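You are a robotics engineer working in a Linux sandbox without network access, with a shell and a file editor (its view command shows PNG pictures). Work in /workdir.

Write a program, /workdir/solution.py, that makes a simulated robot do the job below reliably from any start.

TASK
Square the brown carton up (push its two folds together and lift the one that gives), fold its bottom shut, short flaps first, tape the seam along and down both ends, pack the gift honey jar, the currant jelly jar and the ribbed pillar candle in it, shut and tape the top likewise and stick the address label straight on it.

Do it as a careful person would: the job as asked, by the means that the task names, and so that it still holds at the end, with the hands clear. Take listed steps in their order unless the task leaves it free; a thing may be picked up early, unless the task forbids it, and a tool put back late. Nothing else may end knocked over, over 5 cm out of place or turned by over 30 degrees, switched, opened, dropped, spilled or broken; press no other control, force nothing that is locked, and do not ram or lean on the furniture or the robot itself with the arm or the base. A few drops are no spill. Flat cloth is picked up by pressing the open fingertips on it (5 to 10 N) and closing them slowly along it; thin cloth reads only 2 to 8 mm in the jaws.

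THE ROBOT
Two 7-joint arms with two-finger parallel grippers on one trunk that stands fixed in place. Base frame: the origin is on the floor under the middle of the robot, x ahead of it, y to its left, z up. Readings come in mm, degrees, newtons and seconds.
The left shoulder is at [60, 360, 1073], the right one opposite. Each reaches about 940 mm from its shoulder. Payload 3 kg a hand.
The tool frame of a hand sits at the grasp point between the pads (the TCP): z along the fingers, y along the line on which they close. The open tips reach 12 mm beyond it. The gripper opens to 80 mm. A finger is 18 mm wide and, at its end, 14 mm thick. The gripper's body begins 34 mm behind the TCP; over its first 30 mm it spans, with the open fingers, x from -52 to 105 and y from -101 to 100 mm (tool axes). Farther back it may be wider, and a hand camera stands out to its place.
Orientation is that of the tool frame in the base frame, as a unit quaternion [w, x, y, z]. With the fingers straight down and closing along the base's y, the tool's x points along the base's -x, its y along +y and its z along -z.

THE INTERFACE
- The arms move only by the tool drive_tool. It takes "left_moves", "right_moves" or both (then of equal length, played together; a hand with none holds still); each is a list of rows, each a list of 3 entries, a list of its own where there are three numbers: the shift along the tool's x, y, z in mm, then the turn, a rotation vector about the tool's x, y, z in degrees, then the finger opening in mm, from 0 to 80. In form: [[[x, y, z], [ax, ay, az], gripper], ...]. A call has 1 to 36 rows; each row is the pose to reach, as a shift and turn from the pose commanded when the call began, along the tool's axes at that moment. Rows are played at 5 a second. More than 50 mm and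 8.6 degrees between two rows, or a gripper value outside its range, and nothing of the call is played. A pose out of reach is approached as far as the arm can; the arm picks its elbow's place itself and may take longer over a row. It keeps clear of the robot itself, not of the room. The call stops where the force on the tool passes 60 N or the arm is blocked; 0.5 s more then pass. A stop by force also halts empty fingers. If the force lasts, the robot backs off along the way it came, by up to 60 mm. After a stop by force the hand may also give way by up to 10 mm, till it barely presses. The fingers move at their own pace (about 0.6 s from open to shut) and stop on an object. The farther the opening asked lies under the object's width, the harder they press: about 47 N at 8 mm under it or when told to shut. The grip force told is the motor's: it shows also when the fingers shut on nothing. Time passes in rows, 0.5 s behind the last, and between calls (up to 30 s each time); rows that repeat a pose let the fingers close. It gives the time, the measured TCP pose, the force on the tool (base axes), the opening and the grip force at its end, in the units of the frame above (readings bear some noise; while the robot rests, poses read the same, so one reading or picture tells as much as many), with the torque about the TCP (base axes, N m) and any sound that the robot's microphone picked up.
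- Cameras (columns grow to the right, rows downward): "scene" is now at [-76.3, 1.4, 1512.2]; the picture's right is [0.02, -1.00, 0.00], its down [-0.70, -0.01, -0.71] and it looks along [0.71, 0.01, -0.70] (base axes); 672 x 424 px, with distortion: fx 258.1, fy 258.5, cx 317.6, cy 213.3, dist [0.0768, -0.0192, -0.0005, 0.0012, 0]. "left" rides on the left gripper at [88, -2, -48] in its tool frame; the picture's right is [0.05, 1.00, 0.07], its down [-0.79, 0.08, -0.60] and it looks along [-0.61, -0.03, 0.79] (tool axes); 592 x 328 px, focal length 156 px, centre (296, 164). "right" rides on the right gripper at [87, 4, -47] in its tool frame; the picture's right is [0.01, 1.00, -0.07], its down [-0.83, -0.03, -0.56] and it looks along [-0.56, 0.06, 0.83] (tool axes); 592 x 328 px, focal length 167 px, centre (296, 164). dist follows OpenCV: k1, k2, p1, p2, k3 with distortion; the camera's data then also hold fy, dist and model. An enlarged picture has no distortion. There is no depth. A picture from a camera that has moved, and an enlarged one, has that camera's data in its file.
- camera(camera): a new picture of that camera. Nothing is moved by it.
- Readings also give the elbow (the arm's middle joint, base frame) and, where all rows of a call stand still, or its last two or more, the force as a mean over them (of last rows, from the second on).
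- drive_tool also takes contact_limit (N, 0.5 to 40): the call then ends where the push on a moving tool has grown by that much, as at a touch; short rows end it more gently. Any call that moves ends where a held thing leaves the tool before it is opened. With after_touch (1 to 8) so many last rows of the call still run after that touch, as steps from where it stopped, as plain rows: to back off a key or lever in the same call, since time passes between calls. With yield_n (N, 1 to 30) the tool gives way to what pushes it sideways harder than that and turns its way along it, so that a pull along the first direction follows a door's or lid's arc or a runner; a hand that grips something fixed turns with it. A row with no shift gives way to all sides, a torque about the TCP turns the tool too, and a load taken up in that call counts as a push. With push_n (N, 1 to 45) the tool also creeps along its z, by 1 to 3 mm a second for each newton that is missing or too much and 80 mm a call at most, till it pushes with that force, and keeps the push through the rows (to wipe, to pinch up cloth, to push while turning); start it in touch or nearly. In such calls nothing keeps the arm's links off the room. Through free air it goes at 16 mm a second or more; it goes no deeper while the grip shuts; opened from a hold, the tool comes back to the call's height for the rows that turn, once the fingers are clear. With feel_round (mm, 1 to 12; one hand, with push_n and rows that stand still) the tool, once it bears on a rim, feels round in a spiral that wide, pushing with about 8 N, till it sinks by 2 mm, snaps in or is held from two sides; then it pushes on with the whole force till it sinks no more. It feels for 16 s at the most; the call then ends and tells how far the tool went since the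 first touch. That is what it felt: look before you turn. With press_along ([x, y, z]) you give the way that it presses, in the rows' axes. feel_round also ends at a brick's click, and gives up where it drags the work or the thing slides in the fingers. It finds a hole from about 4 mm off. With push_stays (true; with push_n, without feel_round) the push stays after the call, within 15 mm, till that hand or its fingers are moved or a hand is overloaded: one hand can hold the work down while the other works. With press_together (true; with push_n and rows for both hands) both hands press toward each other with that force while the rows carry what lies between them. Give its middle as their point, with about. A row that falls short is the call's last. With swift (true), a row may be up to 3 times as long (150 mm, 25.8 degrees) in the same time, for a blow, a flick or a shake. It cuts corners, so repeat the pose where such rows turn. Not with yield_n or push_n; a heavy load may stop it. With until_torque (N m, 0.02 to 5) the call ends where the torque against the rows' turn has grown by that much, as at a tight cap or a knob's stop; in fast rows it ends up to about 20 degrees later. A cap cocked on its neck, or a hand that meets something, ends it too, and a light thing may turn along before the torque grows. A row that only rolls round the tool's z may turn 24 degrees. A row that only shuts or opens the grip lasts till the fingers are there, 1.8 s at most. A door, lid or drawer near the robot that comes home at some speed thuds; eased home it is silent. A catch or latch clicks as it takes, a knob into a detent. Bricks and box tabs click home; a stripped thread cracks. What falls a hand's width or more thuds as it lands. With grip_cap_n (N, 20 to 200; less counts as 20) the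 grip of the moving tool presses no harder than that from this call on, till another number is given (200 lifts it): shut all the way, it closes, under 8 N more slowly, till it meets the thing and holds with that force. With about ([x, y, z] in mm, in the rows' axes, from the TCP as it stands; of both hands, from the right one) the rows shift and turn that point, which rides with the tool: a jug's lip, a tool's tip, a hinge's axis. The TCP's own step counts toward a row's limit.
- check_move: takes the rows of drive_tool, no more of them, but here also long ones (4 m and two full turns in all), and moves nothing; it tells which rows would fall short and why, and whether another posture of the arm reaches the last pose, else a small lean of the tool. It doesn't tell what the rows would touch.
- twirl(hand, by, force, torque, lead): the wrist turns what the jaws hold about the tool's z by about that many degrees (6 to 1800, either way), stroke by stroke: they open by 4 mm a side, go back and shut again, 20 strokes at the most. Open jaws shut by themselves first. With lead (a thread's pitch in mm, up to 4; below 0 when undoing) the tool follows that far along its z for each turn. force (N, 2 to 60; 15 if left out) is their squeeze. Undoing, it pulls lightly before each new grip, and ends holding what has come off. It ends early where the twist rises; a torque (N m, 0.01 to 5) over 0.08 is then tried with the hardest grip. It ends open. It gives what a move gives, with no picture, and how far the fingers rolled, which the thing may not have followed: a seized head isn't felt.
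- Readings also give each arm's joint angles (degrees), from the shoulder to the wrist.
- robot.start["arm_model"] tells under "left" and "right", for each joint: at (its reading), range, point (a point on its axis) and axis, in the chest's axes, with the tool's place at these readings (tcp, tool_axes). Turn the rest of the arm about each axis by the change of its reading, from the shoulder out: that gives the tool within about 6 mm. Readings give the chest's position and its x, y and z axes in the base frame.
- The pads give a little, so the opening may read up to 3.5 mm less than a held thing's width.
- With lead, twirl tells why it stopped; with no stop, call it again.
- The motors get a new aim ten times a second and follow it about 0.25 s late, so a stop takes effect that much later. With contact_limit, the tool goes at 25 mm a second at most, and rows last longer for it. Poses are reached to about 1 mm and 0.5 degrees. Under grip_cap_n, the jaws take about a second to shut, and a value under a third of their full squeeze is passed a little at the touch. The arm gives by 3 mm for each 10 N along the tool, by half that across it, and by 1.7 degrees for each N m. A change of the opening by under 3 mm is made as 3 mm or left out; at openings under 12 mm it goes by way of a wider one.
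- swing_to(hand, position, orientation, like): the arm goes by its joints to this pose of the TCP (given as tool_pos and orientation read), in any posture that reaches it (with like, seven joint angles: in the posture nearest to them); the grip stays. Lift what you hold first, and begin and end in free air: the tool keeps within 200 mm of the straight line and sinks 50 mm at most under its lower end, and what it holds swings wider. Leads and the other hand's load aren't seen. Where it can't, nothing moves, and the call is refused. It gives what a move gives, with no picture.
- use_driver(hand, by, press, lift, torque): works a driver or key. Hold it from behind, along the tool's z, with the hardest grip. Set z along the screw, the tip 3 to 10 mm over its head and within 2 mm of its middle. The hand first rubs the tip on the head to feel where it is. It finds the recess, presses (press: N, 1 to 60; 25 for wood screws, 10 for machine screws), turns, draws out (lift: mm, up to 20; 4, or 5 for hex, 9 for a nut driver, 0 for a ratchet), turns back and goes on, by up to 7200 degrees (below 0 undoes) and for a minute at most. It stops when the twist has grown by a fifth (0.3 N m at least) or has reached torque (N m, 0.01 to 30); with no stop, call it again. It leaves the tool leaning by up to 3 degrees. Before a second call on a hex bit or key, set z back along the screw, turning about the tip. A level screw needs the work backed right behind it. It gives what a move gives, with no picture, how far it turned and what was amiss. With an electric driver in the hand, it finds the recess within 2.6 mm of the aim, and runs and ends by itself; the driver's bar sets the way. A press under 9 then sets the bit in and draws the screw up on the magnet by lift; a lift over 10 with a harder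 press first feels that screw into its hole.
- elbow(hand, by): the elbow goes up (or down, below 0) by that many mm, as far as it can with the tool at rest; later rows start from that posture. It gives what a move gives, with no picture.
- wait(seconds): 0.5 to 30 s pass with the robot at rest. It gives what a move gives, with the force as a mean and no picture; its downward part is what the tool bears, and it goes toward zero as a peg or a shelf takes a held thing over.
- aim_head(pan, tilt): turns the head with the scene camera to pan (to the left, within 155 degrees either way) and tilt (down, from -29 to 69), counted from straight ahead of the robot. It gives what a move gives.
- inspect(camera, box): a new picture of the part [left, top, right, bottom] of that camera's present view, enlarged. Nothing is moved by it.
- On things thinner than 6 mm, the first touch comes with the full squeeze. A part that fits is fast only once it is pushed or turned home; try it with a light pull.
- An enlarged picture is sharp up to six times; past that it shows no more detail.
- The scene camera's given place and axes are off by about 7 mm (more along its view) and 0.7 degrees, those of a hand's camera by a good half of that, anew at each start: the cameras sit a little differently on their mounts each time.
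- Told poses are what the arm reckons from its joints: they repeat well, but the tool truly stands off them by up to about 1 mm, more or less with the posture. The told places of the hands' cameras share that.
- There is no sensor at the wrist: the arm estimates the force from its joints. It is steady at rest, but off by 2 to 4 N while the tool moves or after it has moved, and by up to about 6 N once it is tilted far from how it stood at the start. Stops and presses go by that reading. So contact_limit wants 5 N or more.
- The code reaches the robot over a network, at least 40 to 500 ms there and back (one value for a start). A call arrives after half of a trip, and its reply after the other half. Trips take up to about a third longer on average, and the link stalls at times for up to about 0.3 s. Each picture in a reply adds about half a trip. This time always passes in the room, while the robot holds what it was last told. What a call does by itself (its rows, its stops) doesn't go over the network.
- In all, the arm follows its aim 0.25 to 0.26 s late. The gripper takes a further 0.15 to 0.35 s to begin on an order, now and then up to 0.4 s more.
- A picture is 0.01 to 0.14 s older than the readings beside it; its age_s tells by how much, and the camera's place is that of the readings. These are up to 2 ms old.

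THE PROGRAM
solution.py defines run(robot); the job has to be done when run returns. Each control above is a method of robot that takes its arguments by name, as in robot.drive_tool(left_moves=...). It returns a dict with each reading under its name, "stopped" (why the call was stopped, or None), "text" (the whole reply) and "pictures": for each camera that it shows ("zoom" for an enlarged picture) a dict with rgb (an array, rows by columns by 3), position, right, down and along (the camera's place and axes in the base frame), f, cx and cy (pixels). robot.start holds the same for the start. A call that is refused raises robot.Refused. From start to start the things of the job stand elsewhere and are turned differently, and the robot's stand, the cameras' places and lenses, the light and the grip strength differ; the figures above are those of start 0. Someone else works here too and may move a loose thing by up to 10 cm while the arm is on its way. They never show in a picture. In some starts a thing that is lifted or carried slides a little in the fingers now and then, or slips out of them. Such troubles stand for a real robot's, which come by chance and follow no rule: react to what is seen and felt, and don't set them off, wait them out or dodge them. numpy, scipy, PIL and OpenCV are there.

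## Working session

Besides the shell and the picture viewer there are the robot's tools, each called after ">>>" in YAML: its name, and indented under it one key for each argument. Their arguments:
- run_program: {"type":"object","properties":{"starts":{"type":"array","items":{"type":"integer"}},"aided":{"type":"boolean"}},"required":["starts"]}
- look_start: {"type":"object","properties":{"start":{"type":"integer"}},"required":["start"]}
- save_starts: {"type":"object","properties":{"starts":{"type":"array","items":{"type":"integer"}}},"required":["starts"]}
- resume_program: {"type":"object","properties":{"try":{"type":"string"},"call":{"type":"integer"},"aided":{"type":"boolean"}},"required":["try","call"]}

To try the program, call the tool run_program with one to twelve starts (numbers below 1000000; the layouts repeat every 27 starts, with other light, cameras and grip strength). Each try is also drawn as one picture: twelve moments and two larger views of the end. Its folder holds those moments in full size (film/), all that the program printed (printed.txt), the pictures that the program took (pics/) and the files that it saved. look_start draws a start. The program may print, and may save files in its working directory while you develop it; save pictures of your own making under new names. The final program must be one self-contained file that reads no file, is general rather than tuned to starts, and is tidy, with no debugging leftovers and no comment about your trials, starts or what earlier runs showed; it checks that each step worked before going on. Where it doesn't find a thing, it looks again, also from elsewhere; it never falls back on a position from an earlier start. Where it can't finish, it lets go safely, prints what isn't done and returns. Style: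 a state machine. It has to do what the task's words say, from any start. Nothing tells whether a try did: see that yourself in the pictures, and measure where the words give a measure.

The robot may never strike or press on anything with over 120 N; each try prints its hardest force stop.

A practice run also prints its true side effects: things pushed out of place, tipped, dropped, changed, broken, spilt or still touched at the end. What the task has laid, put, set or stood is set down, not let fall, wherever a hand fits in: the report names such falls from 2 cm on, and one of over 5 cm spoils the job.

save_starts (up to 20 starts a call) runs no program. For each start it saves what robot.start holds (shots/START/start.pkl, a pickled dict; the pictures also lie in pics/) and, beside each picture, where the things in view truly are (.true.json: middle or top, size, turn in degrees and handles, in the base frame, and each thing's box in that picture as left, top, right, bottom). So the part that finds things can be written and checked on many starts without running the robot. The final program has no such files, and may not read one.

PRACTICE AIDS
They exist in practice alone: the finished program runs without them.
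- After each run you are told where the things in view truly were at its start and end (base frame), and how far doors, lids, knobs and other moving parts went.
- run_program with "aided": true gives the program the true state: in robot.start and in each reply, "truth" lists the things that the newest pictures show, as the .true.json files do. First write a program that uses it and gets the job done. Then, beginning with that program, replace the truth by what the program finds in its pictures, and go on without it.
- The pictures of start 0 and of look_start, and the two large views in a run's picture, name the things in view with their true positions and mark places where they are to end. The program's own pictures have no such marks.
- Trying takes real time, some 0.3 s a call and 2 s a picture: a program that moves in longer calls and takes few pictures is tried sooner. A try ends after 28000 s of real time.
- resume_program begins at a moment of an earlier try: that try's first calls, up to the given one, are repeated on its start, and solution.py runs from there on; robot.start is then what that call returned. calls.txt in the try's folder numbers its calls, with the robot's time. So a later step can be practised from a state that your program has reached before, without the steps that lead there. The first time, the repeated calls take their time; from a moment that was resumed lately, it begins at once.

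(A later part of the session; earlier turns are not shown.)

```bash
cd /workdir/dev; wc -l src/*.py
```

```text
   117 src/10_base.py
    92 src/20_arm.py
   227 src/30_bot.py
    67 src/35_things.py
   292 src/40_vision.py
   253 src/45_eyes.py
   313 src/50_scripts.py
   146 src/55_tape.py
    47 src/57_label.py
   106 src/58_room.py
   635 src/60_job.py
  2295 total
```

```bash
cd /workdir/dev; cat src/60_job.py
```

```text
# ---------------------------------------------------------------- the job

SIDES = ((1, 1), (-1, 1), (1, -1), (-1, -1))
FLAT_HEIGHT = 13.2
TRIES, VISITS = 3, 16

# The places in the carton, in the order of filling: along, across, where the hand's camera points, and for which goods.
BERTHS = (47, -8, 180, (HONEY, JELLY)), (-3, 42, -90, (CANDLE,)), (-52, -8, 0, (HONEY, JELLY))

# Where to go on after trouble in a state; other states are simply tried again.
AGAIN = {"clear_way": "find_good", "pack": "find_good", "stand_good": "find_good",
         "nudge": "survey", "square": "survey", "stand_up": "find_tube",
         "spread": "find_carton", "fold_short": "find_carton", "fold_long": "find_carton", "hold_shut": "find_carton",
         "tape": "find_carton", "check_tape": "find_carton", "turn_over": "find_side_up",
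         "take_label": "make_room", "stick_label": "check_label", "check_label": "make_room"}


class Job:
    """The state machine. Each state does one step, checks it and names the next state."""

    def __init__(self, robot):
        self.bot = Bot(robot)
        self.eyes = Eyes(self.bot)
        self.troubles, self.visits = Counter(), Counter()
        self.undone = ["squaring the carton", "taping its bottom", "packing", "taping its top", "labelling"]
        self.goods = {}
        self.held = self.handled = None
        self.flaps = self.aimed_flaps = UPRIGHT

    def run(self):
        state = "prepare"
        while state != "end":
            state = self.step(state)
        print("Not done: " + ", ".join(self.undone) if self.undone else "The parcel is ready.")

    def step(self, state):
        self.visits[state] += 1
        try:
            require(self.visits[state] <= VISITS, "the work does not get on")
            return getattr(self, state)()
        except Exception as trouble:
            print(f"Trouble in {state}: {trouble}")
        stage = state, len(self.undone), len(self.unpacked)
        self.troubles[stage] += 1
        again = self.troubles[stage] < TRIES
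        backed_off = self.back_off(["right"] if again and state == "fetch_gun" else HANDS)
        return AGAIN.get(state, state) if again and backed_off else "end"

    def done(self, part):
        self.undone = [other for other in self.undone if other != part]

    @property
    def bottom_shut(self):
        return "taping its bottom" not in self.undone

    @property
    def unpacked(self):
        if "packing" not in self.undone:
            return []
        return [good for good in GOODS if not (self.bottom_shut and self.box.holds(self.goods[good]))]

    # ------------------------------------------------------------ helpers of several states

    def back_off(self, hands):
        """Puts back what is held, and takes hands away from the work. Tells whether that went well."""
        bot = self.bot
        for _ in range(TRIES):
            try:
                bot.call("wait", seconds=1)
                if self.held:
                    self.put_back()
                for hand in hands:
                    bot.settle(hand)
                    if bot.aim[hand].gap < 3:
                        bot.jaws(hand, min(80, bot.gap(hand) + 16))
                bot.move(**{hand: [bot.aim[hand].up(np.clip(bot.floor + 230 - bot.aim[hand].p[2], 0, 130))]
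                            for hand in hands}, step=15)
                bot.park(*hands)
                return True
            except Trouble as trouble:
                print(f"Trouble in backing off: {trouble}")
        return False

    def holding(self, hand, *parts):
        """Notes that a hand holds a thing, which it will carry through these parts of a script."""
        self.held = hand, [pair[HANDS.index(hand)] for part in parts for pair in part]

    def put_back(self):
        """Takes the held thing back along its way, from the nearest pose of that on."""
        (hand, way), self.held = self.held, None
        here = self.bot.aim[hand]
        self.let_go_at = here.p
        if self.bot.gap(hand) > 2:
            nearest = min(range(len(way)), key=lambda i: here.steps_to(way[i], 5, 2))
            self.bot.go(hand, here.up(max(0, way[nearest].p[2] - here.p[2])), *way[nearest::-1], step=20, hold=2)
            self.set_down(hand, 60)

    def set_down(self, hand, depth):
        require(self.bot.touch(hand, -Z * depth), "nothing is felt under the thing to set down")
        self.held, self.let_go_at = None, self.bot.aim[hand].p
        self.bot.jaws(hand, min(80, self.bot.gap(hand) + 18))

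    def see(self, *likely):
        """Finds the upright carton anew, and gives the angles of its upper flaps."""
        self.box, self.flaps = self.eyes.seek("right", self.eyes.upright_carton, self.box, likely or [self.flaps])
        return self.flaps

    def due(self):
        """The state that the open carton's flaps call for."""
        near, far, left, right = self.flaps
        if min(near, far) > 40:
            return "fold_long"
        if right > -45 or (self.bottom_shut and left > -40):
            return "spread"
        return "pack" if self.bottom_shut and self.unpacked else "fold_short"

    def find_goods(self):
        """Looks where the goods stand now; one that stays hidden is taken to be where it was last seen."""
        middle = vec(BENCH[0], self.box.c[1] + 450 if self.bottom_shut else self.label.c[1] + 90, self.eyes.table)
        for good in self.unpacked:
            with suppress(Trouble):
                self.goods[good] = self.eyes.seek("left", self.eyes.good, good, middle, (230, 340))
            require(good in self.goods, f"the {good.name} is not to be seen")

    def others(self, good):
        return [place for other, place in self.goods.items() if other is not good]

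    def has_room(self, good, script):
        """Whether a hand that handles a good keeps off its neighbours, and off the flaps of the open carton."""
        balls = hand_balls(script)
        if self.bottom_shut and good in self.unpacked and clearance(balls, self.carton_balls()) < 6:
            return False
        return room(balls, np.vstack([self.layout.fixtures, goods_posts(self.others(good))])).min() > 4

    def carton_balls(self):
        return card_balls(slabs(self.box, self.flaps, SHUT))

    def grips(self, hand, good, yaws):
        """The poses in which a hand can take a good without touching its neighbours."""
        place = self.goods[good]
        inward = heading(azimuth(SHOULDERS[hand] - place[:2]))
        tilt = turn(np.cross(Z, inward), np.interp(stretch(hand, place), [740, 850], [0, 30]))
        poses = [Pose(place + Z * good.grip, tilt @ axes(-Z, x=heading(yaw)), 66) for yaw in yaws]
        return [(yaw, pose.jaws(0)) for yaw, pose in zip(yaws, poses)
                if self.has_room(good, {"reach": only(hand, [pose.up(60), pose.up(30), pose])})]

    def carry(self, good, goal, scripts):
        """Takes a good to its goal by one of the scripts, unless it has been moved meanwhile."""
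        bot, was = self.bot, self.goods[good]
        self.handled, self.let_go_at = good, was
        script = bot.begin(scripts)
        hand, = lanes(script)
        bot.both(script["approach"], hold=1)
        self.goods[good] = self.eyes.good_below(hand, good, was, 125, self.others(good))
        if norm(self.goods[good] - was) > 14:
            return bot.park()
        bot.gently(script["reach"], 8)
        bot.jaws(hand, 0, grip_cap_n=28)
        require(abs(bot.gap(hand) - 2 * good.radius) < 7, f"the {good.name} is not in the jaws")
        self.holding(hand, script["lift"], script["carry"])
        bot.both(script["lift"], step=10, hold=1)
        bot.both(script["carry"], step=25)
        bot.both(script["lower"], step=20, hold=2)
        require(bot.gap(hand) > good.radius, f"the {good.name} has left the jaws")
        self.set_down(hand, 45)
        self.part_with(hand, good, goal, script["leave"])
        self.handled = None
        bot.shift(hand, Z * 130)
        bot.park()

    def part_with(self, hand, good, place, leave):
        """Takes the open hand off a good, and strips the good off on the ground if it comes up with a finger."""
        down = self.bot.aim[hand]
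        for deeper in (3, 7, 12, 16):
            self.bot.go(hand, down.up(-deeper), step=5, contact_limit=12)
            self.bot.both(leave, step=12, hold=2)
            with suppress(Trouble):
                self.eyes.good_below(hand, good, place, 18)
                self.goods[good] = place
                return
        raise Trouble(f"the {good.name} does not stand where it was set down")

    def move_aside(self, good, balls):
        """Stands a good on bare table, clear of some balls and within easy reach."""
        place, edge = self.goods[good], self.layout.edge
        view = self.eyes.look(vec(edge.c[0] + 150, 230, self.eyes.table), (180, 330))
        places = [p for p in self.eyes.bare_places(view, edge, vec(edge.c[0], -80, 0), self.goods.values())
                  if stretch("left", p) < 740 and all(norm(p - other) > 85 for other in self.others(good))]
        places = [p for p, spare in zip(places, room(balls, goods_posts(places))) if spare > 22]
        require(places, f"there is no room for the {good.name}")
        goal = min(places, key=lambda p: max(740, stretch("right", p)) + 0.05 * norm(p - place))
        self.carry(good, goal, [carry_script("left", grip, grip.by(goal - place), 100)
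                                for _, grip in self.grips("left", good, (180, 150, 210, 120, 90, 240, 0))])

    # ------------------------------------------------------------ states: getting ready

    def prepare(self):
        """Shows the fingers to the cameras, to learn how these sit."""
        bot, eyes, sightings = self.bot, self.eyes, []
        for pair in bot.begin([showing_script(20 * (self.visits["prepare"] - 1))])["show"]:
            bot.both([pair], hold=2)
            sightings += eyes.sight_fingers("scene", "left") + eyes.sight_fingers("scene", "right")
        require(eyes.calibrate("scene", sightings) >= 8, "the head camera does not make out the fingers")
        for hand in HANDS:
            eyes.calibrate(hand, eyes.sight_fingers(hand, hand))
        bot.park()
        return "feel_table"

    def feel_table(self):
        bot, eyes = self.bot, self.eyes
        over = Pose(eyes.seek("right", eyes.flat_carton).at(80, 0, 70), axes(-Z, y=heading(70)), 80)
        bot.both(bot.begin([{"down": rights([over.up(110), over])}])["down"], hold=2)
        require(bot.touch("right", -Z * 100), "the table is not felt")
        eyes.table = bot.pose("right").p[2] - FINGER_END - FLAT_HEIGHT
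        bot.floor = eyes.table + 60
        bot.shift("right", Z * 120)
        bot.park()
        return "survey"

    def survey(self):
        """Finds all things, and what has to be moved before the carton can be opened."""
        eyes = self.eyes
        self.flat = eyes.seek("right", lambda: eyes.lying_carton(eyes.flat_carton()))
        self.label = eyes.seek("left", eyes.label)
        self.layout = Layout(eyes.seek("right", eyes.table_edge, self.flat), self.label, eyes.seek("right", eyes.gun))
        self.find_goods()
        self.opening = next((opening for opening in islice(self.layout.openings(self.flat), 25)
                             if self.bot.can_follow([opening.nudge or square_script(self.flat, opening.lying)])), None)
        require(self.opening, "there is no room to open the carton")
        self.needed = np.vstack([self.opening.balls, self.layout.work_balls])
        self.in_way = [good for good, spare in zip(self.goods, room(self.needed, goods_posts(self.goods.values()))) if spare < 12]
        return "clear_way" if self.in_way else "nudge" if self.opening.nudge else "square"

    def clear_way(self):
        self.move_aside(min(self.in_way, key=lambda good: stretch("left", self.goods[good])), self.needed)
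        return "survey"

    def find_good(self):
        """Looks whether the good that was last handled still stands."""
        eyes, good = self.eyes, self.handled
        if good:
            self.goods[good] = last = vec(*self.let_go_at[:2], eyes.table)
            hand = min(HANDS, key=lambda hand: norm(LOOKOUTS[hand][:2] - last[:2]))
            try:
                self.goods[good] = eyes.seek(hand, eyes.good, good, last, 150 if good in self.unpacked else 45)
            except Trouble:
                self.fallen = eyes.seek(hand, eyes.fallen_good, good, last, self.others(good))
                return "stand_good"
        self.handled = None
        return "pack" if self.bottom_shut else "survey"

    def stand_good(self):
        bot, good = self.bot, self.handled
        ways = [*product((0, 60, -60, 120, -120), (52, 32)), (120, 0), (-120, 0)]
        scripts = [righting_script(hand, good, self.fallen, lean, yaw) for yaw, lean in ways for hand in HANDS]
        script = bot.begin([script for script in scripts if self.has_room(good, script)])
        hand, = lanes(script)
        bot.both(script["approach"], step=25)
        bot.gently(script["reach"], 8)
        bot.jaws(hand, 0, grip_cap_n=35)
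        require(abs(bot.gap(hand) - 2 * good.body) < 7, f"the {good.name} is not in the jaws")
        self.holding(hand, script["carry"])
        bot.both(script["carry"], step=10, hold=2)
        self.set_down(hand, 30)
        bot.both(script["leave"], step=12)
        bot.park()
        return "find_good"

    def approach_flat(self, script):
        """Brings the hands over the flat carton. Tells whether that still lies as it did."""
        self.bot.both(self.bot.begin([script])["approach"][:1], hold=1)
        now = self.eyes.lying_carton(self.flat)
        require(max(norm(now.at(along) - self.flat.at(along)) for along in (-110, 270)) < 6, "the carton has been moved")
        self.bot.both(script["approach"][1:], hold=2)

    def nudge(self):
        bot, script = self.bot, self.opening.nudge
        self.approach_flat(script)
        bot.gently(script["push"], 14)
        bot.both(script["leave"], step=20)
        bot.park()
        return "survey"

    # ------------------------------------------------------------ states: the carton

    def square(self):
        bot, lying = self.bot, self.opening.lying
        script = square_script(self.flat, lying)
        self.approach_flat(script)
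        bot.both(script["land"], step=8, hold=1)
        bot.both(script["squeeze"], step=5, hold=2)
        bot.both(script["give"], step=12, hold=1)
        bot.both(script["open"], step=12, hold=1)
        bot.both(script["clear"])
        bot.both(script["lean"], step=10)
        bot.both(script["crease"], step=3, contact_limit=14)
        bot.both(script["leave"], step=10)
        bot.park()
        self.lying = self.eyes.seek("right", self.eyes.lying_carton, replace(lying, corner=80), (15, 15, 6, 12))
        require(self.lying.corner > 55, "the carton has not opened")
        return "stand_up"

    def stand_up(self):
        bot = self.bot
        self.box = Box(self.layout.spot + Z * ON_FLAPS, WORK_YAW, self.lying.corner)
< truncated 35 characters >cript(self.lying, self.box, slant) for slant in (20, 30, 12)])
        bot.both(script["approach"])
        bot.gently(script["reach"], 8)
        bot.jaws("right", 0, grip_cap_n=25)
        require(bot.gap("right") > 2, "the flap is not in the jaws")
        self.holding("right", script["raise"])
        bot.both(script["raise"], hold=2)
        bot.both(script["set down"], step=6, hold=1)
        self.held = None
        bot.jaws("right", 30)
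        bot.both(script["leave"])
        bot.park()
        return "find_tube"

    def find_tube(self):
        """Looks whether the opened carton stands or still lies."""
        eyes = self.eyes
        with suppress(Trouble):
            self.lying = eyes.lying_carton(self.lying, (15, 15, 6, 4))
        lying_fit = eyes.fit
        with suppress(Trouble):
            self.see(UPRIGHT)
        require(max(lying_fit, eyes.fit) > 0.4, "the opened carton is not to be seen")
        if lying_fit > eyes.fit:
            return "stand_up"
        self.done("squaring the carton")
        return "spread"

    def find_carton(self):
        """Looks how far a broken-off step has got with the flaps."""
        self.see(*set(product(*zip(self.flaps, self.aimed_flaps))))
        if self.eyes.is_shut(self.box):
            self.see(SHUT)
            return "hold_shut"
        return self.due()

    def spread(self):
        bot, found = self.bot, self.box
        self.box = Box(vec(*self.layout.spot[:2], found.c[2]), WORK_YAW + 90 - found.corner, found.corner)
        self.aimed_flaps = FLARED if self.bottom_shut else ONE_OUT
        script = bot.begin([spread_script(found, self.box, self.bottom_shut)])
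        bot.both(script["approach"])
        bot.gently(script["straddle"], 8)
        bot.jaws("left", 0, grip_cap_n=25)
        bot.both(script["draw"], step=10, hold=2)
        bot.bear("left", 14)
        bot.both(script["enter"], step=25)
        bot.gently(script["bend right"])
        bot.both(script["off right"], step=20)
        if self.bottom_shut:
            bot.both(script["anchor"], step=15, hold=2)
            bot.bear("right", 30)
        bot.jaws("left", 44)
        if self.bottom_shut:
            bot.gently(script["bend left"])
            bot.both(script["off left"], step=20)
            bot.gently(script["bend near"])
        bot.both(script["leave"], step=25)
        bot.park()
        self.see(self.aimed_flaps)
        require(self.due() != "spread", "the long flaps have not stayed open")
        return self.due()

    def fold_short(self):
        bot, found = self.bot, self.box
        goals = [Box(vec(*self.layout.spot[:2], found.c[2]), WORK_YAW + more) for more in (0, -4)]
        self.aimed_flaps = *SPRUNG[:2], *self.flaps[2:]
        creased = self.flaps[0] - self.flaps[1]
        first, second = HANDS if (creased > 0 if abs(creased) > 35 else found.corner > 90) else HANDS[::-1]
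        scripts = [short_flaps_script(found, goal, first, self.bottom_shut, 106 if self.bottom_shut else 112) for goal in goals]
        script = bot.begin(scripts)
        self.box = goals[scripts.index(script)]
        bot.both(script["approach"])
        bot.gently(script["straddle"], 8)
        bot.jaws(second, 0, grip_cap_n=25)
        bot.both(script["draw"], step=10, hold=2)
        bot.both(script["behind first"], step=25)
        bot.bear(second, 16)
        bot.gently(script["tip first"])
        bot.both(script["square"], step=5, hold=1)
        self.crease_between_walls(script, second)
        bot.both(script["anchor"], step=15, hold=2)
        bot.bear(first, 26)
        bot.jaws(second, 16)
        bot.both(script["behind second"], step=25)
        bot.gently(script["crease second"])
        bot.both(script["leave"], step=20)
        bot.park()
        self.see(self.aimed_flaps)
        require(self.due() == "fold_long", "the short flaps have not stayed folded")
        return "fold_long"

    def crease_between_walls(self, script, holder):
        """A short flap jams unless the carton is quite square; then the holding hand tries a little to either side."""
        for aside in (9, -18, 0):
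            self.bot.bear(holder, 16)
            if not self.bot.both(script["crease first"], step=10, hold=2, contact_limit=26):
                return
            self.bot.both(script["tip first"][-1:], step=10)
            self.bot.shift(holder, self.box.v * aside, step=4)
        raise Trouble("the short flap jams")

    def fold_long(self):
        bot, self.aimed_flaps = self.bot, SPRUNG
        script = bot.begin([long_flaps_script(self.box, self.flaps, sides, pitch) for pitch in (0, 15) for sides in SIDES])
        bot.both(script["approach"], step=30)
        bot.gently(script["keep"])
        bot.bear("right", 26)
        bot.gently(script["fold left"])
        bot.bear("left", 22)
        bot.both(script["behind right"], step=25)
        bot.gently(script["fold right"])
        bot.bear("right", 18)
        bot.both(script["release"], step=20)
        bot.gently(script["fork"])
        bot.bear("left", 18)
        bot.both(script["leave"], step=30)
        bot.park("right")
        self.see(SHUT)
        require(self.eyes.is_shut(self.box), "the long flaps are not held shut")
        return "fetch_gun"

    def hold_shut(self):
        """Takes hold of flaps that a first try at taping keeps nearly shut."""
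        bot, fork = self.bot, fork_pose(self.box, 90, 36)
        script = bot.begin([{"approach": lefts([fork.up(60)]), "fork": lefts([fork.up(-4)]),
                             "later": lefts([brace_pose(self.box, 0)])}])
        bot.both(script["approach"])
        bot.gently(script["fork"])
        bot.bear("left", 18)
        return "fetch_gun"

    def turn_over(self):
        bot, box, spot = self.bot, self.box, self.layout.spot
        goals = [Box(spot + vec(0, aside, ON_BOTTOM), yaw) for aside, yaw in ((-20, -20), (-40, -14))]
        scripts = [flip_script(box, goal, (16, 0), kind) for goal in goals for kind in (0, 1, -1)]
        script = bot.begin(scripts)
        bot.both(script["approach"], step=30)
        bot.both(script["brace"], step=4, hold=2)
        self.poke_in(script["reach"][-1][1])
        bot.jaws("right", 0, grip_cap_n=25)
        require(bot.gap("right") > 2, "the flap is not in the jaws")
        bot.both(script["clear"], step=25, hold=1)
        self.holding("right", script["roll"])
        bot.both(script["roll"], step=20, hold=1)
        bot.both(script["set down"], step=8, hold=2)
        self.held = None
        bot.jaws("right", 24)
        bot.both(script["leave"], step=12, hold=1)
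        bot.park()
        self.box = goals[scripts.index(script) // 3]
        return "find_side_up"

    def poke_in(self, goal):
        """A long flap that leans inward blocks the short one; the bracing hand then draws the carton over its foot."""
        bot, start, aside = self.bot, self.bot.aim["right"], -self.box.v * 8
        for tried in range(TRIES):
            bot.bear("left", 30)
            if not bot.go("right", start.by(aside * tried), goal.by(aside * tried), step=5, hold=2, contact_limit=18):
                return
            bot.go("right", start, step=8)
            bot.bear("left", 14)
            bot.shift("left", aside, step=3)
        raise Trouble("the short flap does not give way to the finger")

    def find_side_up(self):
        """Looks whether the taped side is up or down; the outline is the same either way."""
        def standing(height):
            return replace(self.box, c=vec(*self.box.c[:2], self.eyes.table + height))

        self.box = standing(ON_BOTTOM)
        self.see(UPRIGHT)
        if not self.eyes.seam_is_taped(standing(ON_FLAPS)):
            return "spread"
        self.box = standing(ON_FLAPS)
        self.see(SHUT)
        return "turn_over"

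    # ------------------------------------------------------------ states: tape

    def fetch_gun(self):
        bot, eyes = self.bot, self.eyes
        gun = eyes.seek("right", eyes.gun)
        grasp = Pose(gun.at(*GUN_GRASP[:2], 28), turn(Z, gun.yaw) @ GUN_TO_TOOL, 0)
        self.taping = script = bot.begin([tape_script(self.box, grasp, bot.aim["left"], kind) for kind in (0, 1, -1)],
                                         staying=["left"], loads={"right": GUN_BALLS})
        bot.go("right", script["approach"][0][1], hold=1)
        now = eyes.gun_in(eyes.look(gun.at(-35, 0, 40), 200, "right"), gun.c, 280, 1)
        if norm(now.c - gun.c) > 12:
            bot.park("right")
            return "fetch_gun"
        bot.both(script["approach"][1:])
        bot.gently(script["reach"], 10)
        bot.jaws("right", 0, grip_cap_n=200)
        require(abs(bot.gap("right") - 21) < 5, "the gun's handle is not in the jaws")
        self.holding("right", script["lay"], script["back"][::-1])
        bot.both(script["lift"], step=20)
        bot.both(script["bring"], step=30)
        return "tape"

    def tape(self):
        bot, script, run = self.bot, self.taping, TapeRun(self.bot, self.box)
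        bot.bear("left", run.HOLD)
        bot.both(script["true up"], step=10, hold=2)
        bot.both(script["rise"], step=20)
        run.land(50, -60)
        run.climb()
        run.land(96)
        run.roll_to(70)
        bot.both(script["change"][:-1], step=20, hold=1)
        bot.settle("left")
        bot.go("left", script["change"][-1][0].up(-3), step=8, hold=2)
        bot.bear("left", run.HOLD)
        run.roll_to(-95)
        run.descend()
        run.cut()
        bot.both(script["back"], step=30)
        bot.both(script["lay"], step=20, hold=2)
        self.set_down("right", 30)
        bot.move(left=[bot.aim["left"].up(70)], right=[bot.aim["right"].up(110)], step=20)
        bot.park()
        return "check_tape"

    def check_tape(self):
        bot, eyes = self.bot, self.eyes
        self.see(SHUT)
        require(eyes.is_shut(self.box) and eyes.seam_is_taped(self.box), "the seam is not taped all along")
        require(eyes.end_is_taped(self.box, -1, "scene"), "the near end is not taped")
        bot.both(bot.begin([peek_script(self.box, lean) for lean in (10, 0, -10)])["peek"], hold=2)
        require(eyes.end_is_taped(self.box, 1, "right"), "the far end is not taped")
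        bot.park()
        if self.bottom_shut:
            self.done("taping its top")
            return "make_room"
        self.done("taping its bottom")
        return "turn_over"

    # ------------------------------------------------------------ states: goods and label

    def ways_into(self, good, place, camera):
        """The scripts that take a good to a place in the carton, where the hand's camera has to point a given way."""
        box, start = self.box, self.goods[good]
        yaws = [box.yaw] if box.holds(start) else camera + vec(0, 45, -45, 90, -90, 180)
        return [carry_script(hand, grip, Pose(place + Z * good.grip, turn(Z, camera - yaw) @ grip.R, 0), 190)
                for hand in sorted(HANDS, key=lambda hand: max(stretch(hand, place), stretch(hand, start)))
                if stretch(hand, start) < 770 for yaw, grip in self.grips(hand, good, yaws)]

    def pack(self):
        """Fills the next place in the carton. Where no hand reaches both good and place, it goes by the last place."""
        if not self.unpacked:
            self.done("packing")
            return "fold_short"
        self.find_goods()
        box = self.box
        berths = [(box.at(along, across, 2 * CARD - ON_BOTTOM), box.yaw + camera, goods)
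                  for along, across, camera, goods in BERTHS]
        stowed = {i: good for i, (place, _, goods) in enumerate(berths[:-1]) for good in goods
                  if norm(self.goods[good] - place) < 36}
        due = berths[min(set(range(len(berths))) - set(stowed))]
        waiting = sorted((good for good in due[2] if good not in stowed.values()), key=self.unpacked.count)
        for (place, camera, _), good in product((due, berths[-1]), waiting):
            scripts = self.ways_into(good, place, camera)
            if all(norm(place - other) > 45 for other in self.goods.values()) and self.bot.can_follow(scripts):
                self.carry(good, place, scripts)
                self.see()
                return "pack"
        self.move_aside(waiting[0], self.carton_balls() + vec(0, 0, -40, 25))
        return "pack"

    def make_room(self):
        """Pushes the parcel aside if it stands where the hand has to go for the label."""
        bot, box = self.bot, self.box
        self.label = self.eyes.seek("left", self.eyes.label)
        script = label_script(self.label, label_place(box))
        hand = hand_balls({part: script[part] for part in ("approach", "reach")})
        travel = next(travel for travel in range(0, 500, 10)
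                      if clearance(card_balls(slabs(replace(box, c=box.at(0, -travel)), SHUT, SHUT)), hand) > 12)
        if travel == 0:
            return "take_label"
        script = bot.begin([shove_script(box, travel + 10)])
        bot.both(script["approach"])
        bot.gently(script["push"], 16)
        bot.both(script["leave"], step=20)
        bot.park()
        self.box = replace(box, c=box.at(0, -travel - 10))
        self.see()
        return "make_room"

    def take_label(self):
        bot = self.bot
        self.labelling = script = bot.begin([label_script(self.label, label_place(self.box))])
        bot.both(script["approach"], step=25)
        bot.gently(script["reach"], 8)
        bot.jaws("left", 0, grip_cap_n=25)
        bot.both(script["peel"], step=6, hold=1)
        bot.both(script["carry"], step=20, hold=2)
        require(not self.eyes.label_near(self.label), "the label has stayed on its feeder")
        return "stick_label"

    def stick_label(self):
        bot, script, place = self.bot, self.labelling, label_place(self.box)
        bot.both(script["lay"], step=8, hold=2)
        dabbing = bot.begin([{"hold": lefts([bot.aim["left"]]), **dab_script(place, lean)} for lean in (15, 5, 25)], staying=["left"])
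        bot.both(dabbing["approach"], step=25)
        for i, (_, dab) in enumerate(dabbing["dabs"]):
            bot.go("right", bot.aim["right"].up(10), dab.up(10), step=10, hold=1)
            require(bot.touch("right", -Z * 25), "the lid is not felt under the label")
            bot.bear("right", 14)
            if i == 0:
                bot.jaws("left", 10)
                bot.both(script["let go"], step=6)
                bot.both(script["leave"], step=25)
                bot.park("left")
        bot.shift("right", Z * 80, step=20)
        bot.park()
        return "check_label"

    def check_label(self):
        self.see(SHUT)
        label = self.eyes.label_near(label_place(self.box))
        require(label, "the label does not lie flat on the lid")
        if abs(wrap(label.yaw - self.box.yaw, 180)) < 6:
            self.done("labelling")
        return "end"


def run(robot):
    Job(robot).run()
```

```bash
cd /workdir/dev; cat src/10_base.py src/30_bot.py src/35_things.py
```

```text
"""Sets a flat carton up, tapes its bottom, packs three goods, tapes its top and labels it.

The job is a state machine (class Job). Lengths are in mm, angles in degrees, forces in N,
places in the robot's base frame.
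"""
import math
from collections import Counter
from contextlib import suppress
from dataclasses import dataclass, replace
from functools import cached_property, partial
from itertools import islice, permutations, product

import cv2
import numpy as np
from scipy import ndimage
from scipy.optimize import least_squares
from scipy.spatial.transform import Rotation

HANDS = ("left", "right")
X, Y, Z = np.eye(3)


class Trouble(Exception):
    """A step did not go as it should."""


def require(condition, complaint):
    if not condition:
        raise Trouble(complaint)


# ---------------------------------------------------------------- geometry

def vec(*values):
    return np.array(values, float)


def norm(v):
    return float(np.linalg.norm(v))


def unit(v):
    return np.asarray(v, float) / norm(v)


def sin(angle):
    return math.sin(math.radians(angle))


def cos(angle):
    return math.cos(math.radians(angle))


def heading(angle):
    """The level unit vector at this azimuth."""
    return vec(cos(angle), sin(angle), 0)


def azimuth(v):
    return math.degrees(math.atan2(v[1], v[0]))


def wrap(angle, period=360):
    return (angle + period / 2) % period - period / 2


def turn(axis, angle):
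    return Rotation.from_rotvec(unit(axis) * angle, degrees=True).as_matrix()


def turn_between(a, b):
    """The rotation vector, in the axes of a, that turns a into b."""
    return Rotation.from_matrix(a.T @ b).as_rotvec(degrees=True)


def axes(z, x=None, y=None):
    """Tool axes with this z, and with x or y as near to the given one as can be."""
    z = unit(z)
    if x is None:
        x = np.cross(y, z)
    x = unit(x - z * (x @ z))
    return np.column_stack([x, np.cross(z, x), z])


def leaning(toward, angle):
    """The fingers' direction when the back of the hand leans toward a level direction."""
    return -Z * cos(angle) - toward * sin(angle)


@dataclass(frozen=True, eq=False)
class Pose:
    """Place and axes of a hand's grasp point, and its finger opening."""
    p: np.ndarray
    R: np.ndarray
    gap: float

    @staticmethod
    def touching(point, R, spot, gap):
        """The pose that puts a spot of the hand, given in tool axes, on a point."""
        return Pose(point - R @ np.asarray(spot, float), R, gap)

    def by(self, shift):
        return replace(self, p=self.p + shift)

    def up(self, height):
        return self.by(Z * height)

    def jaws(self, gap):
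        return replace(self, gap=gap)

    def toward(self, other, share):
        step = Rotation.from_rotvec(turn_between(self.R, other.R) * share, degrees=True)
        return Pose(self.p + (other.p - self.p) * share, self.R @ step.as_matrix(), other.gap)

    def steps_to(self, other, length, angle):
        need = max(norm(other.p - self.p) / length, norm(turn_between(self.R, other.R)) / angle)
        return max(1, math.ceil(need - 1e-6))


# ---------------------------------------------------------------- moving the robot

PARKED = {"left": Pose(vec(400, 450, 1300), axes(-Z, y=Y), 80),
          "right": Pose(vec(400, -450, 1300), axes(-Z, y=Y), 80)}


@dataclass
class Plan:
    """Paths for one or both hands, and the postures to begin them in."""
    margin: float
    paths: dict
    postures: dict
    choice: int


class Bot:
    """Drives the hands through poses of the base frame."""

    def __init__(self, robot):
        self.robot = robot
        self.now = dict(robot.start)
        self.arms = {}
        self.aim = {}
        self.floor = 800.0
        for hand in HANDS:
            self.arms[hand] = Arm(robot.start["arm_model"][hand], np.array(self.now["chest position"]),
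                                  self.now["chest axes"])
            self.aim[hand] = self.pose(hand)
        self.home = {hand: self.joints(hand) for hand in HANDS}

    def call(self, name, **arguments):
        try:
            reply = getattr(self.robot, name)(**arguments)
        except self.robot.Refused as refusal:
            raise Trouble(f"the robot refused {name}: {refusal}") from None
        self.now.update(reply)
        return reply

    def pose(self, hand):
        w, x, y, z = self.now[hand + "_orientation"]
        return Pose(vec(*self.now[hand + "_tool_pos"]), Rotation.from_quat([x, y, z, w]).as_matrix(),
                    float(np.clip(self.gap(hand), 0, 80)))

    def gap(self, hand):
        return self.now[hand + "_finger_gap"]

    def force(self, hand):
        return vec(*self.now[hand + "_force"])

    def torque(self, hand):
        return vec(*self.now[hand + "_torque"])

    def joints(self, hand):
        return vec(*self.now[hand + "_joint angles"])

    def settle(self, hand):
        """Takes the hand to be where it is measured; true while it bears on nothing."""
        self.aim[hand] = self.pose(hand).jaws(self.aim[hand].gap)

    def move(self, step=40.0, angle=7.5, hold=0, **arguments):
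        """Plays the paths given as left= and right= together. Tells whether a touch ended them."""
        paths = {hand: arguments.pop(hand) for hand in HANDS if hand in arguments}
        rows = {hand: [self.aim[hand]] for hand in paths}
        for i in range(max(len(path) for path in paths.values())):
            legs = {hand: (rows[hand][-1], path[min(i, len(path) - 1)]) for hand, path in paths.items()}
            count = max(a.steps_to(b, step, angle) for a, b in legs.values())
            for hand, (a, b) in legs.items():
                rows[hand] += [a.toward(b, k / count) for k in range(1, count + 1)]
        rows = {hand: poses[1:] + poses[-1:] * hold for hand, poses in rows.items()}
        while any(rows.values()):
            count = min(36, *(len(poses) for poses in rows.values()))
            while any(self._turned_far(hand, poses[:count]) for hand, poses in rows.items()):
                count -= 1
            if self._play({hand: poses[:count] for hand, poses in rows.items()}, arguments):
                return True
            rows = {hand: poses[count:] for hand, poses in rows.items()}
        return False

    def _turned_far(self, hand, poses):
        return any(norm(turn_between(self.aim[hand].R, pose.R)) > 160 for pose in poses)

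    def _play(self, rows, options):
        moves = {}
        for hand, poses in rows.items():
            start = self.aim[hand]
            moves[hand + "_moves"] = [[(start.R.T @ (pose.p - start.p)).tolist(),
                                       turn_between(start.R, pose.R).tolist(), float(pose.gap)]
                                      for pose in poses]
        stopped = self.call("drive_tool", **moves, **options)["stopped"]
        for hand, poses in rows.items():
            self.aim[hand] = poses[-1]
        short = [hand for hand in rows if self.pose(hand).steps_to(self.aim[hand], 25, 9) > 1]
        if stopped or short:
            for hand in HANDS if stopped else rows:
                self.settle(hand)
        if short and not stopped:
            raise Trouble(f"the {short[0]} hand fell short")
        if stopped and "as much as was asked" not in stopped:
            raise Trouble(stopped)
        return bool(stopped)

    def go(self, hand, *path, **options):
        return self.move(**{hand: list(path)}, **options)

    def both(self, pairs, **options):
        """Plays pairs (left pose, right pose), in which None holds still."""
        paths = {}
        for hand, poses in zip(HANDS, zip(*pairs)):
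            if any(poses):
                last = self.aim[hand]
                paths[hand] = [last := pose or last for pose in poses]
        return self.move(**paths, **options)

    def gently(self, pairs, limit=26):
        """Plays pairs slowly, and gives up where a hand meets more resistance than limit."""
        if self.both(pairs, step=10, hold=2, contact_limit=limit):
            raise Trouble("a hand met something in its way")

    def shift(self, hand, by, **options):
        return self.go(hand, self.aim[hand].by(by), **options)

    def jaws(self, hand, gap, **options):
        self.go(hand, self.aim[hand].jaws(gap), hold=4, **options)

    def touch(self, hand, by, limit=5):
        """Feels its way along a shift till it touches something. Tells whether it did."""
        return self.shift(hand, by, step=3, contact_limit=limit)

    def bear(self, hand, push):
        """Presses down on what the hand already touches, till it does so with this force."""
        for _ in range(5):
            missing = push - self.force(hand)[2]
            if abs(missing) < 4:
                return
            self.shift(hand, -Z * np.clip(0.35 * missing, -4, 6), step=3, hold=2)
        raise Trouble(f"the {hand} hand finds nothing firm to press on")

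    def aloft(self, hand, pose):
        """A pose above this one, nearer to the shoulder and clear of the other hand, from where the arm can swing."""
        shoulder = self.arms[hand].points[1]
        out = (pose.p - shoulder) * vec(1, 1, 0)
        p = pose.p - out * max(0.0, 1 - 580 / norm(out))
        y = max(p[1], 120) if hand == "left" else min(p[1], -230)
        return replace(pose, p=vec(p[0], y, max(p[2], self.floor + 270)))

    def plan(self, choices, staying=(), loads=None):
        """The best of several ways {hand: path}, whose paths run side by side.

        The hands named in staying keep their posture; loads holds balls that ride on a hand.
        """
        best = Plan(-np.inf, {}, {}, -1)
        for choice, paths in enumerate(choices):
            paths = {hand: [self.aim[hand] if hand in staying else self.aloft(hand, path[0])] + path
                     for hand, path in paths.items()}
            tried = {hand: self._candidates(hand, path, hand in staying, (loads or {}).get(hand))
                     for hand, path in paths.items()}
            if any(len(margin) == 0 for _, margin, _, _ in tried.values()):
                continue
            if len(tried) == 1:
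                (hand, (postures, margin, effort, _)), = tried.items()
                i = np.argmax(margin - effort)
                plan = Plan(margin[i], paths, {hand: postures[i]}, choice)
            else:
                (ql, ml, el, bl), (qr, mr, er, br) = tried["left"], tried["right"]
                apart = np.minimum(clearance(bl[:, None, :, LIMB_AND_WRIST], br[None]),
                                   clearance(bl[:, None], br[None, :, :, LIMB_AND_WRIST]))
                margin = np.minimum(np.minimum(ml[:, None], mr[None]), (apart.min(2) - 2) / 2)
                score = margin + 0.2 * (ml[:, None] + mr[None]) - el[:, None] - er[None]
                i, j = np.unravel_index(np.argmax(score), score.shape)
                plan = Plan(margin[i, j], paths, {"left": ql[i], "right": qr[j]}, choice)
            if plan.margin > best.margin + 1:
                best = plan
            if best.margin >= 0.75 * AMPLE:
                break
        return best

    def can_follow(self, scripts):
        return self.plan([lanes(script) for script in scripts]).margin > 2

    def _candidates(self, hand, path, stays, load):
        arm, q = self.arms[hand], self.joints(hand)
        postures = q[None] if stays else arm.postures(path[0], q)
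        if len(postures) == 0:
            return postures, [], [], []
        track, margin = arm.follow(postures, path, self.floor)
        margin = np.minimum(margin, AMPLE)
        effort = np.abs(postures - q) @ vec(1, 1, 1, 1, 1, 1, 0.3) / 80
        keep = []
        for i in np.argsort(effort - margin):
            if len(keep) < 20 and all(np.abs(postures[i] - postures[k]).max() > 9 for k in keep):
                keep.append(i)
        balls = arm.balls(track[keep])
        if load is not None:
            riding = np.array([np.c_[pose.p + load[:, :3] @ pose.R.T, load[:, 3]] for pose in path])
            balls = np.concatenate([balls, np.broadcast_to(riding, (len(keep), *riding.shape))], 2)
        return postures[keep], margin[keep], effort[keep], balls

    def swing(self, hand, pose, posture):
        """Goes by the joints to a pose high in free air."""
        if abs(pose.gap - self.aim[hand].gap) > 2:
            self.go(hand, self.aim[hand].jaws(pose.gap))
        x, y, z, w = Rotation.from_matrix(pose.R).as_quat().tolist()
        reply = self.call("swing_to", hand=hand, position=pose.p.tolist(), orientation=[w, x, y, z],
                          like=posture.tolist())
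        self.settle(hand)
        if reply["stopped"]:
            raise Trouble(reply["stopped"])

    def begin(self, scripts, staying=(), loads=None):
        """Picks the script that the arms can follow best, takes its postures, and gives it."""
        plan = self.plan([lanes(script) for script in scripts], staying, loads)
        if plan.margin < 0:
            raise Trouble("the arms cannot reach the work")
        for hand, path in plan.paths.items():
            if hand not in staying:
                self.swing(hand, path[0], plan.postures[hand])
        return scripts[plan.choice]

    def park(self, *hands):
        """Takes the hands up from the work, and then out of the head camera's view."""
        hands = [hand for hand in hands or HANDS if norm(self.aim[hand].p - PARKED[hand].p) > 20]
        if hands:
            self.move(**{hand: [self.aloft(hand, self.aim[hand])] for hand in hands})
        for hand in hands:
            self.swing(hand, PARKED[hand].jaws(self.aim[hand].gap), self.home[hand])


# ---------------------------------------------------------------- the things of the job

CARD = 3.7
HALF_LENGTH, HALF_WIDTH = 113.6, 83.0
SHORT_HINGE, LONG_HINGE = (110.0, 44.0), (79.6, 48.0)
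FLAP = 82.0
LID = 51.5
ON_FLAPS, ON_BOTTOM = 128.5, 50.5
FINGER_END, FINGER_HALF_WIDTH, FINGER_THICKNESS = 12.0, 9.0, 14.0
WALLS = NEAR, FAR, LEFT, RIGHT = (-1, 0), (1, 0), (0, 1), (0, -1)

# How far the flaps of these four walls are folded inward, at stages of the work.
UPRIGHT, ONE_OUT, FLARED = (0, 0, 0, 0), (0, 0, 0, -68), (-18, 0, -54, -68)
SPRUNG, SHUT = (57, 57, 30, 25), (90, 90, 90, 90)


@dataclass(frozen=True, eq=False)
class Box:
    """The carton: the middle of its walls, the way its seam runs (u, away from the robot), its corner angle."""
    c: np.ndarray
    yaw: float
    corner: float = 90.0

    @property
    def u(self):
        return heading(self.yaw)

    @property
    def v(self):
        return heading(self.yaw + 90)

    def at(self, along=0.0, across=0.0, up=0.0):
        return self.c + self.u * along + heading(self.yaw + self.corner) * across + Z * up

    def holds(self, point):
        return abs((point - self.c) @ self.u) < HALF_LENGTH and abs((point - self.c) @ self.v) < HALF_WIDTH

    def out(self, side):
        """The outward normal of a wall."""
        return side[0] * heading(self.yaw + self.corner - 90) + side[1] * self.v

    def on_flap(self, side, angle, reach, face=CARD, aside=0.0):
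        """A point of a wall's upper flap, when that is folded inward by angle; face is 0 on its inside."""
        if side[0]:
            hinge = self.at(side[0] * SHORT_HINGE[0], aside, SHORT_HINGE[1])
        else:
            hinge = self.at(aside, side[1] * LONG_HINGE[0], LONG_HINGE[1])
        out = self.out(side)
        return hinge + (Z * cos(angle) - out * sin(angle)) * reach + (out * cos(angle) + Z * sin(angle)) * face


@dataclass(frozen=True)
class Good:
    """A thing to pack: the radius and height of its round top, the height of the grip, the radius of its body."""
    name: str
    radius: float
    top: float
    grip: float
    body: float


GOODS = HONEY, JELLY, CANDLE = (Good("honey jar", 22, 70, 66, 25), Good("jelly jar", 22, 70, 66, 25),
                                Good("pillar candle", 23.5, 55, 56, 23.5))
LABEL_HALF_LENGTH, LABEL_HALF_WIDTH, LABEL_HEIGHT = 57.0, 38.0, 75.5
GUN_HUB, GUN_HANDLE = (37, 8, 53), (-88, -18, 29)
```

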